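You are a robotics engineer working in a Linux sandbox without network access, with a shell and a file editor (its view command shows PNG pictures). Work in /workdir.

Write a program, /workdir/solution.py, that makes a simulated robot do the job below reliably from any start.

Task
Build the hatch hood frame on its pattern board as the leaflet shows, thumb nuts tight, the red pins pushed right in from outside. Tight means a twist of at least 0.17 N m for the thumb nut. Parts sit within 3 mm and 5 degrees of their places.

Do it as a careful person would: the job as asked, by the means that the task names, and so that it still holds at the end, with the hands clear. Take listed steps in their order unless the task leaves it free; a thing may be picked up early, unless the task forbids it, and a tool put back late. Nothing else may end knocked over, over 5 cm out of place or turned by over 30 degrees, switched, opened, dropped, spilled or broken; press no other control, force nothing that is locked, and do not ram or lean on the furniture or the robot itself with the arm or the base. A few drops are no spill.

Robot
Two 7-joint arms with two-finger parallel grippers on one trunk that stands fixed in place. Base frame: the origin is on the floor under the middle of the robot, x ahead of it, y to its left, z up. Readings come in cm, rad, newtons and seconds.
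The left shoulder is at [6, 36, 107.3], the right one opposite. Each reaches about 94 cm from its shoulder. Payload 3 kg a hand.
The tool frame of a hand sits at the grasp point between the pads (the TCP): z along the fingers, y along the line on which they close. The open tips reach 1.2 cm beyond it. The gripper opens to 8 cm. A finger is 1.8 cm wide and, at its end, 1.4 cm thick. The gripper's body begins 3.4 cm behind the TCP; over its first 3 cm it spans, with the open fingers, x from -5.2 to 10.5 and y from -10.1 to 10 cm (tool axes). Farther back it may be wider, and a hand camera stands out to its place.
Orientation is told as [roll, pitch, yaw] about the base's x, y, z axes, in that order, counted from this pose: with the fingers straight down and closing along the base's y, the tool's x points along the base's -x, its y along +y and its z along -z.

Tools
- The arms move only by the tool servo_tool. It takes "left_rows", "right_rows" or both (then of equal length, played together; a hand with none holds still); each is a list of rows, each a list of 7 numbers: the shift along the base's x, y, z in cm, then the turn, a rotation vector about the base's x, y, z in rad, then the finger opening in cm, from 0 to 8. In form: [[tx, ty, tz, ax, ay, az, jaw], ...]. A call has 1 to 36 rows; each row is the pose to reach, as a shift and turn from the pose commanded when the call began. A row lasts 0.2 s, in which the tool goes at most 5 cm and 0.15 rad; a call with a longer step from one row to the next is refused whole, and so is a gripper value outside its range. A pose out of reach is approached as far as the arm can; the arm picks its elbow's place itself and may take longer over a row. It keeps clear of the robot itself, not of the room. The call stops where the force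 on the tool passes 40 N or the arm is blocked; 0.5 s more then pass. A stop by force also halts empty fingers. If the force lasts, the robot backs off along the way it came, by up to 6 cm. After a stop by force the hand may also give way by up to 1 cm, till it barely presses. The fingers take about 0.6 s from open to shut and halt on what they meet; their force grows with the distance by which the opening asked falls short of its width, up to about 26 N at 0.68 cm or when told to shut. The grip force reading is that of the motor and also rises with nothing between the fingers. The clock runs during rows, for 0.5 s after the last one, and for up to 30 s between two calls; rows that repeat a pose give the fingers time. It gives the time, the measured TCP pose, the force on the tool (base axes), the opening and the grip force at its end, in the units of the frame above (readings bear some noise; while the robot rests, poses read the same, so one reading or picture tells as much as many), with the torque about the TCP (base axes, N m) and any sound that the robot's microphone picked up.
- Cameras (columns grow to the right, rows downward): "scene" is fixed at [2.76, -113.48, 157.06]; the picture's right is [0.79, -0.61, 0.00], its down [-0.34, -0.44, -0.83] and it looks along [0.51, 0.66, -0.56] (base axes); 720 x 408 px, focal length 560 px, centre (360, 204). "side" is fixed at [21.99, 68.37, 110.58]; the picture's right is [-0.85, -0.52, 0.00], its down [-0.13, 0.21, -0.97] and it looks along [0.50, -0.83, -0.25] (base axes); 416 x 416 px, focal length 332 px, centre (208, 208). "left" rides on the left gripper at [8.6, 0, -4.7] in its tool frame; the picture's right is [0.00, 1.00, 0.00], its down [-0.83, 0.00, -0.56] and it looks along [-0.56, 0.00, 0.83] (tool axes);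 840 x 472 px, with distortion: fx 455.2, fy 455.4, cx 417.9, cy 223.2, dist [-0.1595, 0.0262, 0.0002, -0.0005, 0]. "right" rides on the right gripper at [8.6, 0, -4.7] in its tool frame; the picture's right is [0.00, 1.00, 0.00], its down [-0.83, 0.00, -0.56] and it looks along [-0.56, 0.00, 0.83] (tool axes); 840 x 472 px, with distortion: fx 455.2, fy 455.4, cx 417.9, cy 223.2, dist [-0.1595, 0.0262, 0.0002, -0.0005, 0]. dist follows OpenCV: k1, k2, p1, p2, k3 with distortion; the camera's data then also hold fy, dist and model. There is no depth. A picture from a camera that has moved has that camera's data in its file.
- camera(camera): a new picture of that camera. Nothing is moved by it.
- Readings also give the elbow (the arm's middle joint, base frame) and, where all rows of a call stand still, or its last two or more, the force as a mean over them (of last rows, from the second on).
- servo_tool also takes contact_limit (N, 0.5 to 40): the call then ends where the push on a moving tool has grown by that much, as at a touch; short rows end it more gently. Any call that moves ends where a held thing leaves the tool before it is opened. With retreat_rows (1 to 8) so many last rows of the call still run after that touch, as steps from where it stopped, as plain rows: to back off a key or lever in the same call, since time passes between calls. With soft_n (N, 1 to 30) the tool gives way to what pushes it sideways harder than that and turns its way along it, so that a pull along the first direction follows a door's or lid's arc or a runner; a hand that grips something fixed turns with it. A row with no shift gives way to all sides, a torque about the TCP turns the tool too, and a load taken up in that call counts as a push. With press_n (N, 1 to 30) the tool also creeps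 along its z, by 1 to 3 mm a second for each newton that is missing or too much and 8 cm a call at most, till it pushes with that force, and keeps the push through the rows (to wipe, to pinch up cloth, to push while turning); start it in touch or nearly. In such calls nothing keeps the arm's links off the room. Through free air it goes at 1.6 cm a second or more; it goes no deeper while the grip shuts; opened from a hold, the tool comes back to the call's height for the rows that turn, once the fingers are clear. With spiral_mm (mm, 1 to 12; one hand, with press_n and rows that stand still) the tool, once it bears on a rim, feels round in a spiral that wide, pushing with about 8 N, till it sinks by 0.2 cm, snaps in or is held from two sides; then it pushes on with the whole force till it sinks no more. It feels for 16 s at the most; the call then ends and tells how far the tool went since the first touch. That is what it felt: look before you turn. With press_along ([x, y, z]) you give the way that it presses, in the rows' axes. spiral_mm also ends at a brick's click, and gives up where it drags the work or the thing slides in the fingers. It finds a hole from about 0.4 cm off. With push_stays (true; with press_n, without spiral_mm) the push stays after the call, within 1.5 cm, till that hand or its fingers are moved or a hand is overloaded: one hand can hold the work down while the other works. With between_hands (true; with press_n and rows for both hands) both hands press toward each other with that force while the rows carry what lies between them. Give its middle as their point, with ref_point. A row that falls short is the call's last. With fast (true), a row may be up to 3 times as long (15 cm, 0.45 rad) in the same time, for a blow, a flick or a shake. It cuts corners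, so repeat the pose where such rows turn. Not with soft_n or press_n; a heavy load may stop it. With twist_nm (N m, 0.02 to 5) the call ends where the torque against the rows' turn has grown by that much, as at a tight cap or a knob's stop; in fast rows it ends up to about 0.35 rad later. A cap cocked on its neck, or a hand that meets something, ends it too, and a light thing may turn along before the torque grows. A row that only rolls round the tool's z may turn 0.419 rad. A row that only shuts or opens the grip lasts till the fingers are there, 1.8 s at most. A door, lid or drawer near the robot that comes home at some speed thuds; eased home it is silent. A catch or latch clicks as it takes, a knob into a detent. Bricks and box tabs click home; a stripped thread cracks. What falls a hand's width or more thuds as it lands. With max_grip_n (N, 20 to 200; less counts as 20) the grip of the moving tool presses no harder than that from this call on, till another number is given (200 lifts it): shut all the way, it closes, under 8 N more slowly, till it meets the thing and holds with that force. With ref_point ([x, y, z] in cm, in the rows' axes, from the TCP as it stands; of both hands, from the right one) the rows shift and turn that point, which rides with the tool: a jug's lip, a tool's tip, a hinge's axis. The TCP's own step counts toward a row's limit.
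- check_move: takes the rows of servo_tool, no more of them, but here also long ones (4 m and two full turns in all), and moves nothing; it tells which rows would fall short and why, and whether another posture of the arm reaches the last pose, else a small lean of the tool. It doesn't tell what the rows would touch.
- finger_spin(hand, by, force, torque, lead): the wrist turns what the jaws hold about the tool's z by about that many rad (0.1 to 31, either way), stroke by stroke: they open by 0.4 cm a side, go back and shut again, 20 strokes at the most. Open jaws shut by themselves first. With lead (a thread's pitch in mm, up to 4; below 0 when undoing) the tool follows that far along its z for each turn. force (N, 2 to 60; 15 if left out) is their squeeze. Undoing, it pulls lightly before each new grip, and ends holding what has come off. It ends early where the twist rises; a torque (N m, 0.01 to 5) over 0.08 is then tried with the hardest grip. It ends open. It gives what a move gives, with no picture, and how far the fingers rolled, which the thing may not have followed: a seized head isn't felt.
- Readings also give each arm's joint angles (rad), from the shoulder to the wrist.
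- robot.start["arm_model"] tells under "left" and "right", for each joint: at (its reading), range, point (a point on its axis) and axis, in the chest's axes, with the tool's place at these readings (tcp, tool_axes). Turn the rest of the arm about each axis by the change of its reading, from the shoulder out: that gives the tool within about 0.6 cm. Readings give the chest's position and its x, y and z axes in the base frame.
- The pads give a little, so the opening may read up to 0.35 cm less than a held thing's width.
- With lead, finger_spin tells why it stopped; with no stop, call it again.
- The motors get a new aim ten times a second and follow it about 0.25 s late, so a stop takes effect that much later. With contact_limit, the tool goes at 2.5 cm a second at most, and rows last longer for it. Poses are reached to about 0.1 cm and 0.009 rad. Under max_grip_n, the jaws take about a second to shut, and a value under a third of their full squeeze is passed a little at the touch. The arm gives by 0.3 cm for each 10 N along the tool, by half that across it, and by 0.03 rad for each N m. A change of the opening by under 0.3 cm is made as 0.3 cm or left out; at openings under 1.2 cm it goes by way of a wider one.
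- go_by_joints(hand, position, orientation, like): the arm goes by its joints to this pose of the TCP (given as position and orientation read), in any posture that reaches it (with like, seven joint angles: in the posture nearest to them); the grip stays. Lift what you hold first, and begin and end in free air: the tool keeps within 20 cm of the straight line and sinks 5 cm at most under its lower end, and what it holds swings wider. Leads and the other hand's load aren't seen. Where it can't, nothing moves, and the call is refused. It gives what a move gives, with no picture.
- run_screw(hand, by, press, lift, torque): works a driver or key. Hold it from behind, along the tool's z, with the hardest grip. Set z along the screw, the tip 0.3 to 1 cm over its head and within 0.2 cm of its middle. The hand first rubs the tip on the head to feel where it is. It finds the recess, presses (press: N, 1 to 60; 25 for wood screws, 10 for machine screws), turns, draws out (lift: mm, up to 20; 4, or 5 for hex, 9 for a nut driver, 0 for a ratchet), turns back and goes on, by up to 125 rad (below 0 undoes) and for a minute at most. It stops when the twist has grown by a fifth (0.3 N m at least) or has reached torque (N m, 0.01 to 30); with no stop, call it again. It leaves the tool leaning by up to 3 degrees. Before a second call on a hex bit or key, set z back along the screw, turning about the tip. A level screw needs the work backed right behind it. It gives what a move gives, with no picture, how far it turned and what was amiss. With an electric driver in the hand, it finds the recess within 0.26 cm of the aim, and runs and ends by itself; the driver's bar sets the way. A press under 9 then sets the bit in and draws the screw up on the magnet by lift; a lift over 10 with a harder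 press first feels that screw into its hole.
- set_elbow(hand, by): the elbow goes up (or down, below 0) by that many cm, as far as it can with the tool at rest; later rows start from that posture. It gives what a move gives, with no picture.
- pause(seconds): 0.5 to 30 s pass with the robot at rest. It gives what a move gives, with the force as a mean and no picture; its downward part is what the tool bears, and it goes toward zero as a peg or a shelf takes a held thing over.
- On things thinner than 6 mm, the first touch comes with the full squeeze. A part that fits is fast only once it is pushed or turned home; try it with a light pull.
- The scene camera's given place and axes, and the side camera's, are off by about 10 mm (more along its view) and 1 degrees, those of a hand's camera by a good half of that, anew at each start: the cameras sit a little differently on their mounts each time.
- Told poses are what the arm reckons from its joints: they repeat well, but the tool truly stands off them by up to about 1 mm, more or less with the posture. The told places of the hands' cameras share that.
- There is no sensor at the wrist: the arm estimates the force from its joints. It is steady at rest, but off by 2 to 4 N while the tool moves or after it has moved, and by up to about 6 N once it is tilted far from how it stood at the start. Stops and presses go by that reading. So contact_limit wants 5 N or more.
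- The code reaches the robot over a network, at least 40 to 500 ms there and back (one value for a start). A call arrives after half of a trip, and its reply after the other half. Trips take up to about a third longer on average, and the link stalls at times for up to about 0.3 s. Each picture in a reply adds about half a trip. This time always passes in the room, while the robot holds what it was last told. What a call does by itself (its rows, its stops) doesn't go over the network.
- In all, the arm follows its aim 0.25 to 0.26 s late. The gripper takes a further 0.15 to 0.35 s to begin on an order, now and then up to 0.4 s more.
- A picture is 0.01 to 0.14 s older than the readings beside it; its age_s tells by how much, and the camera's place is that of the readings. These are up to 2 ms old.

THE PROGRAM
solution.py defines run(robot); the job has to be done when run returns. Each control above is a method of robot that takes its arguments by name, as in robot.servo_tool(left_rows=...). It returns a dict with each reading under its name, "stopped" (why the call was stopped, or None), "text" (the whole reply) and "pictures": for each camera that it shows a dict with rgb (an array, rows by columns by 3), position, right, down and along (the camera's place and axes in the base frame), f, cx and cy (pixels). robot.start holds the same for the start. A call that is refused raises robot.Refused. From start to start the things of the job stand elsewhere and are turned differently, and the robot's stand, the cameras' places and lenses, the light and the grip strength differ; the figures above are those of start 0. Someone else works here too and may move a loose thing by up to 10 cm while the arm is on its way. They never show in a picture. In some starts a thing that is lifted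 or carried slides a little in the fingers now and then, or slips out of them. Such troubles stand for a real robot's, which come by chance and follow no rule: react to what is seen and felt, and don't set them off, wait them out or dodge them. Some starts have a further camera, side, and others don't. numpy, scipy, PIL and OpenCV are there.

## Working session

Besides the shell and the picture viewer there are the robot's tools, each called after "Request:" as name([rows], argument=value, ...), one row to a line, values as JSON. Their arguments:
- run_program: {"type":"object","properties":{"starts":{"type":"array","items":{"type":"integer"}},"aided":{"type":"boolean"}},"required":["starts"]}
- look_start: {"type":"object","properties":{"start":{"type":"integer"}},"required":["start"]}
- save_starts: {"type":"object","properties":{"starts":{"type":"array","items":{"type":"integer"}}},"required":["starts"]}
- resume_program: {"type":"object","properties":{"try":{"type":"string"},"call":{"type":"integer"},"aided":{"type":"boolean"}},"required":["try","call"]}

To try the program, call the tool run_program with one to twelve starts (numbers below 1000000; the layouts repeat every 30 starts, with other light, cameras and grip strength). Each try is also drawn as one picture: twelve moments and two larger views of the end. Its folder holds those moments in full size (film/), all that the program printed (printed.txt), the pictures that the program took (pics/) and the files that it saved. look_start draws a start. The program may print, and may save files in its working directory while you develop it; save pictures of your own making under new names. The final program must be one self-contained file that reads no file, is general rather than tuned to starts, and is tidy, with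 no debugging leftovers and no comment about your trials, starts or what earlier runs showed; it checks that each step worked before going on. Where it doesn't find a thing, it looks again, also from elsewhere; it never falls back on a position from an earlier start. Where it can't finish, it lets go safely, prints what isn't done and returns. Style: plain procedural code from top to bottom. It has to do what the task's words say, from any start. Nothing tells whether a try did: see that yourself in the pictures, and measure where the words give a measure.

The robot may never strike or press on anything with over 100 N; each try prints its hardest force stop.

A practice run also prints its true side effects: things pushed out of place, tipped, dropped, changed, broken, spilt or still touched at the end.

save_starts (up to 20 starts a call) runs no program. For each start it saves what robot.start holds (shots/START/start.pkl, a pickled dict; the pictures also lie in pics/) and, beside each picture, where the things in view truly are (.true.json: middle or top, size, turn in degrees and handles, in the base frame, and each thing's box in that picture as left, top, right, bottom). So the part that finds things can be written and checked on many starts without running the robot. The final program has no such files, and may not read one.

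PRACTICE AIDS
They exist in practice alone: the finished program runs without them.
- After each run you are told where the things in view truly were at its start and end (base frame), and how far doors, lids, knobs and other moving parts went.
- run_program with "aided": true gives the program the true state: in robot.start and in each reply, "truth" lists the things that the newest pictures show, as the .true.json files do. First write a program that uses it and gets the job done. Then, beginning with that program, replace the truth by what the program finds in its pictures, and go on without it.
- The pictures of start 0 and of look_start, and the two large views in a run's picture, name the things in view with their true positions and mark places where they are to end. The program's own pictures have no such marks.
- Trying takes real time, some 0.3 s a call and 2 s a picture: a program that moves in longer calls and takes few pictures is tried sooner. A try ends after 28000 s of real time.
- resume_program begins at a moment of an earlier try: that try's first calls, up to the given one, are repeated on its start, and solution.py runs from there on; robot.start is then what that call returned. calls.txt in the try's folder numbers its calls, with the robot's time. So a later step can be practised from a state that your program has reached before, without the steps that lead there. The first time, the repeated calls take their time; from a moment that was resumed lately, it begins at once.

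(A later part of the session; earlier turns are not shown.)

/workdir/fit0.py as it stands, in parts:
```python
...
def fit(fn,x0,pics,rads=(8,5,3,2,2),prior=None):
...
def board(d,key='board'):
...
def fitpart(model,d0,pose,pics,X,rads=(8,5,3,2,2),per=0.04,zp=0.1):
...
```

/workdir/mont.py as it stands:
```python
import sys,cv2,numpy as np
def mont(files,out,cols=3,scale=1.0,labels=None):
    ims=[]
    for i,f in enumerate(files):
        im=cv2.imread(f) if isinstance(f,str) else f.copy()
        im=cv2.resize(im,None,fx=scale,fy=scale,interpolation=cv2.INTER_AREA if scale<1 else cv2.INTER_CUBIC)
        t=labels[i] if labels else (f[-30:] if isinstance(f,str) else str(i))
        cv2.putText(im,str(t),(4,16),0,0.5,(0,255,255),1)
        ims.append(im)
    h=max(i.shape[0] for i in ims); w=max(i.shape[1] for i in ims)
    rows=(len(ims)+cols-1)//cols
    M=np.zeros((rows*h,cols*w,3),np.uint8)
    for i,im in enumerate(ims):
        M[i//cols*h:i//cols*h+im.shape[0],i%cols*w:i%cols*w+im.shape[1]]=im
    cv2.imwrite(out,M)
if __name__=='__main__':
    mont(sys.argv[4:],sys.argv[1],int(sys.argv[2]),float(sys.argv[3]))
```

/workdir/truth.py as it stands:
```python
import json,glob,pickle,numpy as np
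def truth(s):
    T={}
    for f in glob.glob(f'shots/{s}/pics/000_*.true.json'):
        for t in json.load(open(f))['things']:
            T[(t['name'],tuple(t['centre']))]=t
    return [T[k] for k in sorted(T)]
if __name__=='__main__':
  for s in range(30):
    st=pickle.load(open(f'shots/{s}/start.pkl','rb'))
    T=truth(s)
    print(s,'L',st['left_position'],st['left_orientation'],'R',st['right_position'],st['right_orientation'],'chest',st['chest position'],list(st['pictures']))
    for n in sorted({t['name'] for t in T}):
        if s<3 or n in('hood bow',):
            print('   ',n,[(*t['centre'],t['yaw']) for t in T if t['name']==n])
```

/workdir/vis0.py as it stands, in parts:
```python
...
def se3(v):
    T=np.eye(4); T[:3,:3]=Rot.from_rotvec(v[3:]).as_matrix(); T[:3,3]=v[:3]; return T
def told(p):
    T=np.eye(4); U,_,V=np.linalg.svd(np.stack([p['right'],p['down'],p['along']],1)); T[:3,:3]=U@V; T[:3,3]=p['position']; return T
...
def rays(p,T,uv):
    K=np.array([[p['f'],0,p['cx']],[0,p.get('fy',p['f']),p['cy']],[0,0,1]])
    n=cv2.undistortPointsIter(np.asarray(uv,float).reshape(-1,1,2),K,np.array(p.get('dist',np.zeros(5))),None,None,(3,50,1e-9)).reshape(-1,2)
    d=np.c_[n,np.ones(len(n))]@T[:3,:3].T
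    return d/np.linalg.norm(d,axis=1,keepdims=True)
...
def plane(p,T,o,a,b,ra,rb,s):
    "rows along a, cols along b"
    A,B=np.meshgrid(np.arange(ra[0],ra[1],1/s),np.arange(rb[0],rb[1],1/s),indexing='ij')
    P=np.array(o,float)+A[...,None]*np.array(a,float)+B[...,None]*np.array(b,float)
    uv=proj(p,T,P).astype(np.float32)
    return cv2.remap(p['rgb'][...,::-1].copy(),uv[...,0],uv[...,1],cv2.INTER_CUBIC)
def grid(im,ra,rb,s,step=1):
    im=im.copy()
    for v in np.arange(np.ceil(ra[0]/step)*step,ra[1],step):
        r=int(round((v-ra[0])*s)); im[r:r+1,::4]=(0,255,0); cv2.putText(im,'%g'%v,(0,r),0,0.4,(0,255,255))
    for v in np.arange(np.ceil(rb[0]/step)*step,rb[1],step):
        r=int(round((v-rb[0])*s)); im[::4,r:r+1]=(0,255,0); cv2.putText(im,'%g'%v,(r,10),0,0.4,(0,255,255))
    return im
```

View /workdir/tmp/a.jpg

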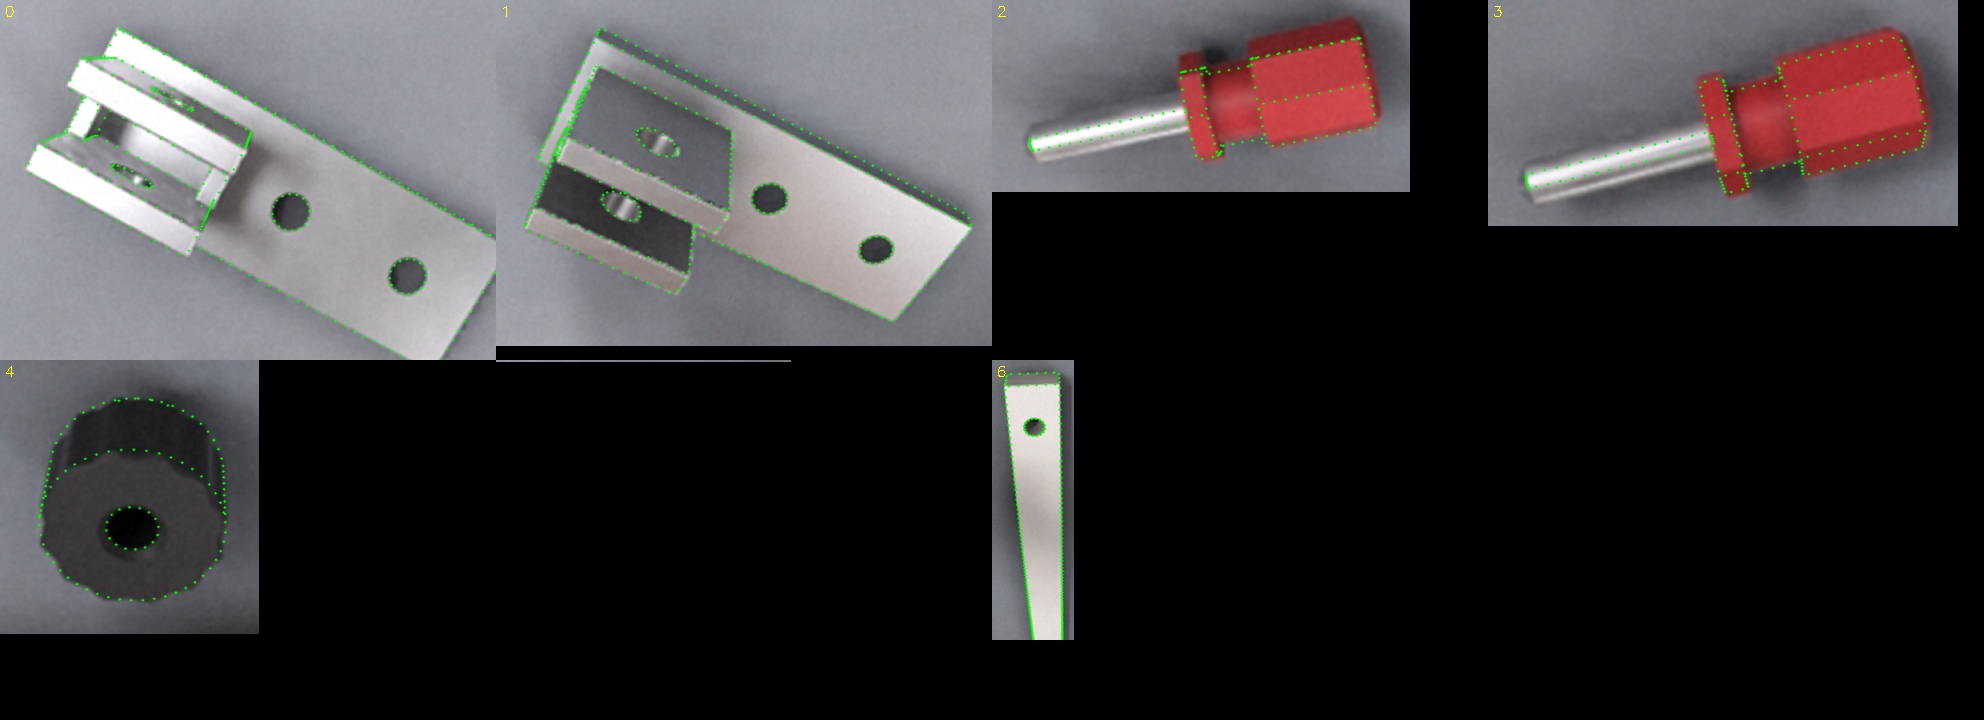

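```bash
cd /workdir; cat > t3.py <<'E'
from fit0 import *
from mont import mont
L=pickle.load(open('runs/004_start0/log.pkl','rb')); Xs=pickle.load(open('tmp/X1.pkl','rb')); X=se3(Xs['right'])
P=lambda idx:[L[i][3] for i in idx]
m=board([13.48,16.972,9.661,9.445,1.477,5.817,12.984,3.019,0.3,12.198,8.993,0.394,0.014,-0.003])
st=pickle.load(open('shots/0/start.pkl','rb'))
pics=P([28,29,30,31,33,34])+[st['pictures']['left']]; Bi=np.linalg.inv(se3(np.r_[75.915,-16.019,75.084,0,0,0]))
x,e,n=fit(lambda x:(m,[Bi@told(p)@se3(x) for p in pics]),np.zeros(6),pics,(20,14,8,5,3,2,2)); print(x,e,n)
Xs['left']=x; pickle.dump(Xs,open('tmp/X1.pkl','wb')); XL=se3(x)
fitpart(pad,[13.2,1.8,1.2,5.8,.35,8.3,.3,2],[69.3,5,74,np.radians(2)],P([28,29,30,31,32])+pics[-1:],XL,rads=(5,3,2,2,2))
ims=[]
def O(i,X,o,A,Bv,ra,rb,s=70): ims.append(grid(plane(L[i][3],told(L[i][3])@X,o,A,Bv,ra,rb,s),ra,rb,s))
O(34,XL,[74,27.1,74],[0,0,-1],[1,0,0],(-20,1),(-16,16),28)
O(35,XL,[61,27.1,74],[0,0,-1],[1,0,0],(-8.4,0),(-3,3),70)
O(32,XL,[60.6,27.1,74],[0,0,-1],[0,1,0],(-8.4,0),(-3,3),70)
a=np.radians(103); u=np.array([np.cos(a),np.sin(a),0]); v=np.array([-np.sin(a),np.cos(a),0])
O(12,X,[58.75,-18.25,74.72],u,v,(-3,3),(-1.2,1.2),98)
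cv2.imwrite('tmp/a.jpg',np.hstack([i[:588] for i in ims]))
E
time python3 t3.py
```

```text
[-0.074  0.794 -0.003  0.006 -0.001 -0.008] 0.3213085100660796 2428
pad [69.346  5.012 73.922  0.032] dims [13.137  1.789  1.182  5.776  0.343  8.252  0.252  1.844] 0.2 1936
real	0m1.964s
user	0m2.093s
sys	0m0.194s
```

View /workdir/tmp/a.jpg

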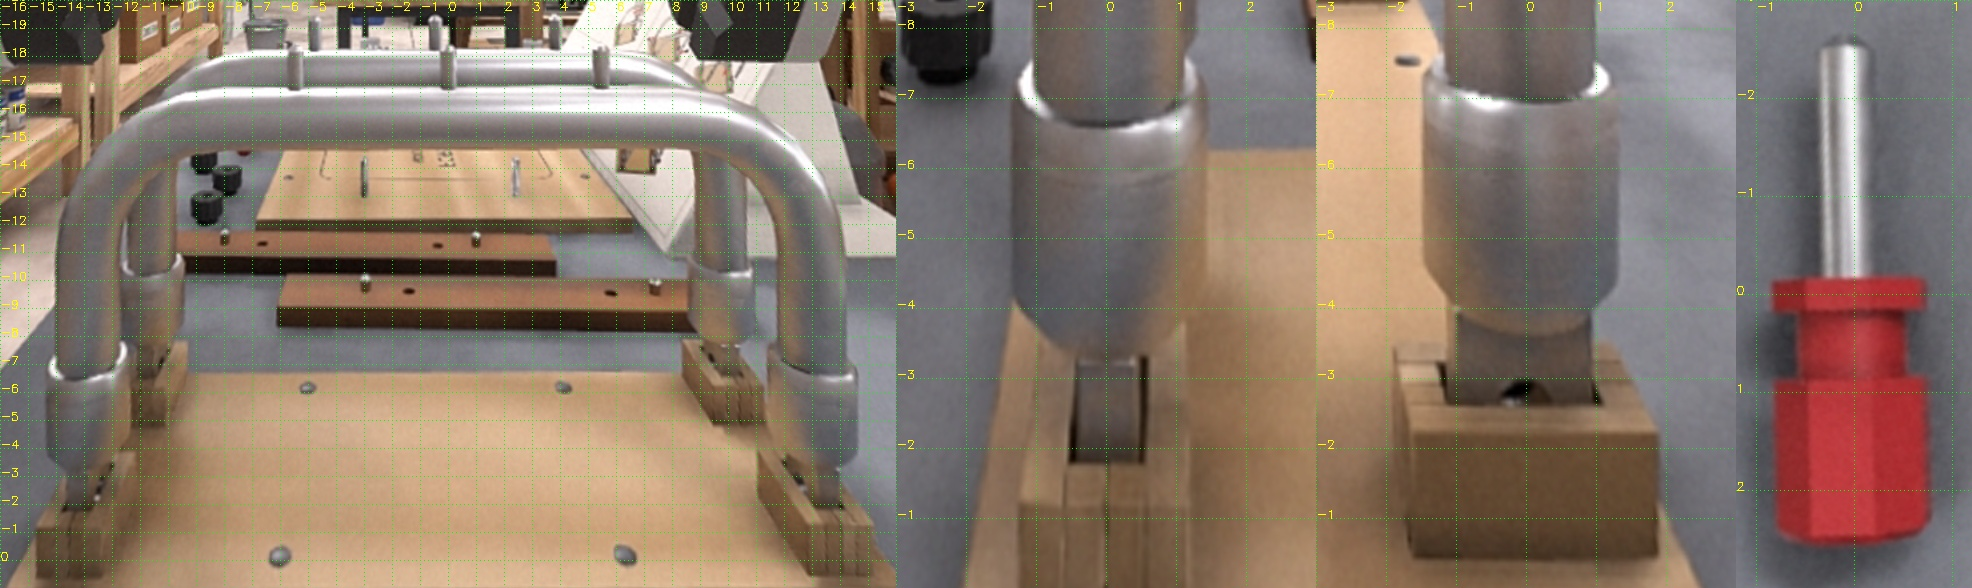

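```bash
cd /workdir; cat > t4.py <<'E'
from fit0 import *
from mont import mont
L=pickle.load(open('runs/004_start0/log.pkl','rb')); Xs=pickle.load(open('tmp/X1.pkl','rb')); X=se3(Xs['right']); XL=se3(Xs['left'])
ims=[]
def O(i,X,o,A,Bv,ra,rb,s=70,st=1): ims.append(grid(plane(L[i][3],told(L[i][3])@X,o,A,Bv,ra,rb,s),ra,rb,s,st))
O(36,XL,[55,-15,100],[0,0,-1],[-1,0,0],(-18,3),(-8,12),28,2)
O(38,XL,[55,-15+2.5,100],[0,0,-1],[-1,0,0],(-18,3),(-12,12),28,2)
O(39,XL,[55,-15,100],[0,0,-1],[-1,0,0],(-18,3),(-12,12),28,2)
cv2.imwrite('tmp/a.jpg',np.hstack(ims))
# leaflet corners
import json
def load(f):
    p=json.load(open(f+'.json')); p['rgb']=cv2.imread(f+'.png')[...,::-1]; return {k:(np.array(v) if isinstance(v,list) else v) for k,v in p.items()}
def tri(obs):
    A=np.zeros((3,3));b=np.zeros(3)
    for p,uv in obs:
        T=told(p)@X; d=rays(p,T,[uv])[0]; M=np.eye(3)-np.outer(d,d); A+=M;b+=M@T[:3,3]
    return np.linalg.solve(A,b)
P=[load(f'runs/003_start0/pics/{n}_right') for n in ['008','011','013','015']]
def m(k,x,y): return P[k],(839-(x-966*(k%2))/1.15,471-(y-543*(k//2))/1.15)
print('BL',tri([m(0,90,513),m(1,1212,525),m(2,202,941)]))
print('BR',tri([m(0,718,522),m(1,1841,503),m(2,938,923),m(3,1731,938)]))
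print('4 label',tri([m(0,556,75),m(1,1728,78)]),'2 label',tri([m(0,367,76),m(1,1557,70)]))
for k,x,y in [(0,38,52),(1,1887,44)]:
    p,uv=m(k,x,y); T=told(p)@X; print(T[:3,3],rays(p,T,[uv]))
E
python3 t4.py
```

```text
BL [90.18   5.1   74.319]
BR [ 90.327 -37.058  74.337]
4 label [104.321 -26.217  97.566] 2 label [103.534 -15.958  97.814]
[ 75.154 -22.124 105.621] [[ 0.735  0.666 -0.125]]
[ 75.232 -10.036 105.668] [[ 0.738 -0.662 -0.127]]
```

View /workdir/tmp/a.jpg

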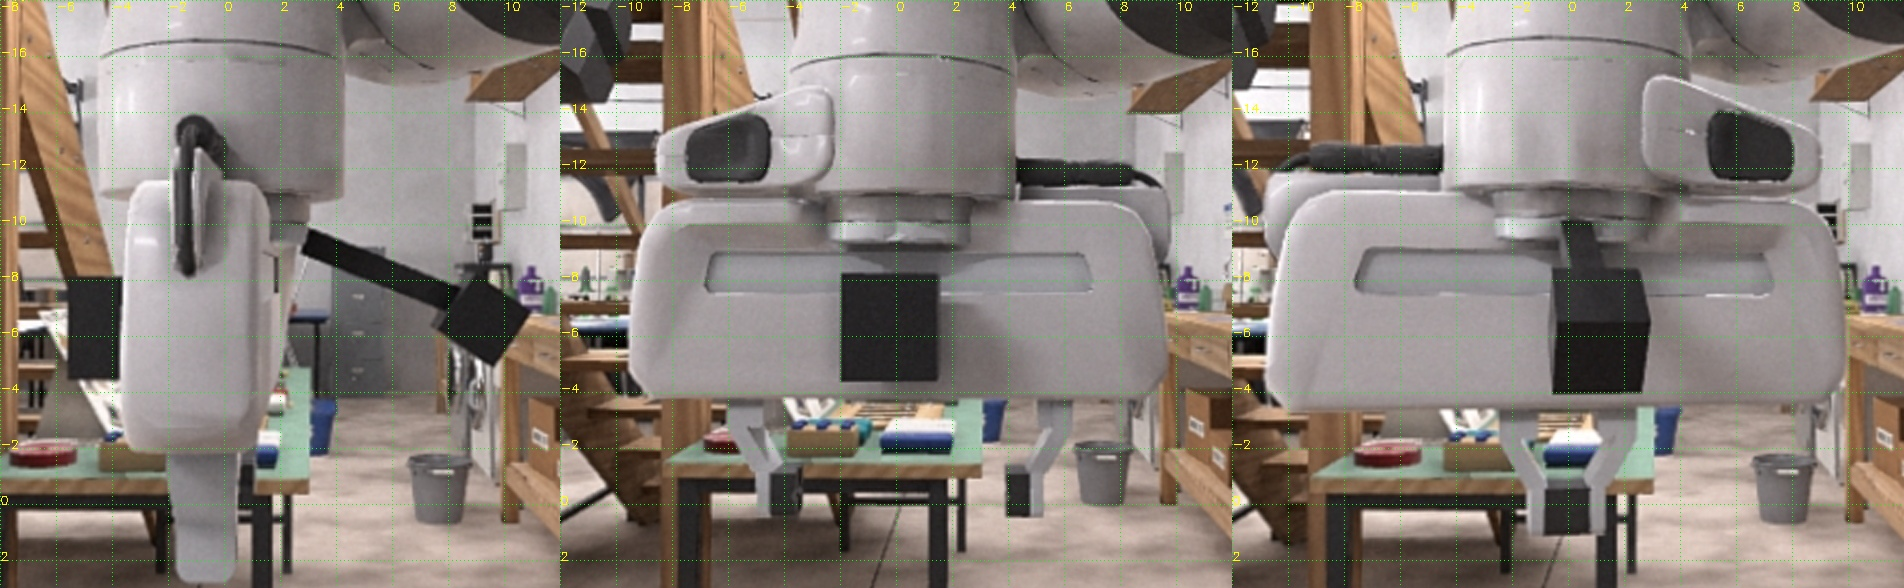

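```bash
cd /workdir; python3 - <<'E'
from truth import *
import cv2
from mont import mont
ims=[]
for s in range(30):
    T=truth(s); b=min(t['centre'][1] for t in T if t['name']=='hood bow'); yb=b-35.9
    im=np.full((260,480,3),255,np.uint8)
    def px(P): P=np.array(P,float); return np.c_[(50-(P[:,1]-yb))*4.4,(108-P[:,0])*4.4]
    def rect(c,l,w,yaw,col):
        a=np.radians(yaw);u=np.array([np.cos(a),np.sin(a)]);v=np.array([-u[1],u[0]])
        cv2.fillPoly(im,[(px([c[:2]+i*l/2*u+j*w/2*v for i,j in[(1,1),(1,-1),(-1,-1),(-1,1)]])*16).astype(np.int32)],col,cv2.LINE_AA,4)
    rect(np.array([76,yb]),27,34,0,(140,200,230)); rect(np.array([98,yb]),16,42,0,(220,220,220))
    for t in T:
        c=np.array(t['centre']); n=t['name']; sz=t['size']
        if n=='quick pin': rect(c,1.5,5.1,t['yaw'],(0,0,255))
        else: rect(c,sz[0],sz[1],t['yaw'],{'teak pad':(20,60,140),'thumb nut':(0,0,0),'roof batten':(0,160,0)}.get(n,(120,120,120)))
        if n=='deck mount':
            a=np.radians(t['yaw']); rect(c[:2]+2.5*np.array([-np.sin(a),np.cos(a)]),2,2.7,t['yaw'],(255,0,0))
    for sy in (36,-36): cv2.circle(im,tuple(px([[6,sy]])[0].astype(int)),int(79*4.4),(200,0,200),1)
    cv2.putText(im,f'{s} yb={yb:.0f}',(200,20),0,.6,(0,0,0)); cv2.rectangle(im,(0,0),(479,259),(0,0,0)); ims.append(im)
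    print(s,round(yb),[(t['centre'][0],round(b-t['centre'][1],1)) for t in T if t['name']=='teak pad'],end='; ')
mont(ims,'tmp/a.png',5,0.83,labels=['']*30)
E
```

```text
0 -16 [(69.3, 14.9), (78.8, 8.8)]; 1 -11 [(71.4, 14.5), (74.7, 6.2)]; 2 -11 [(72.9, 15.3), (78.1, 6.5)]; 3 -16 [(71.8, 13.5), (78.5, 6.0)]; 4 -11 [(72.7, 14.3), (74.0, 6.9)]; 5 -11 [(74.0, 13.7), (79.4, 7.1)]; 6 -11 [(70.3, 15.0), (76.5, 6.3)]; 7 -11 [(74.0, 13.7), (78.3, 6.9)]; 8 -16 [(71.9, 12.4), (74.0, 6.9)]; 9 -11 [(72.5, 14.3), (76.3, 6.9)]; 10 -11 [(72.6, 6.0), (74.5, 13.0)]; 11 -11 [(67.3, 14.8), (73.0, 6.5)]; 12 -11 [(73.2, 6.8), (74.0, 13.7)]; 13 -11 [(71.4, 15.1), (75.0, 7.8)]; 14 -11 [(74.9, 14.4), (86.0, 6.0)]; 15 -11 [(74.3, 6.4), (74.5, 13.6)]; 16 -11 [(71.2, 14.3), (76.1, 6.4)]; 17 -11 [(72.7, 5.8), (74.4, 12.3)]; 18 -11 [(72.9, 6.7), (73.2, 14.3)]; 19 -11 [(73.9, 14.4), (84.1, 7.4)]; 20 -11 [(73.6, 13.6), (74.0, 6.9)]; 21 -11 [(74.5, 14.5), (80.9, 8.0)]; 22 -11 [(73.0, 5.7), (74.0, 13.6)]; 23 -11 [(74.0, 6.9), (74.3, 12.6)]; 24 -11 [(74.0, 13.7), (79.4, 7.2)]; 25 -11 [(70.1, 14.9), (84.8, 7.6)]; 26 -11 [(73.0, 14.1), (77.6, 6.6)]; 27 -11 [(74.4, 14.8), (75.7, 6.6)]; 28 -11 [(74.1, 14.1), (82.3, 7.4)]; 29 -11 [(72.5, 13.4), (74.0, 6.9)]; 
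```

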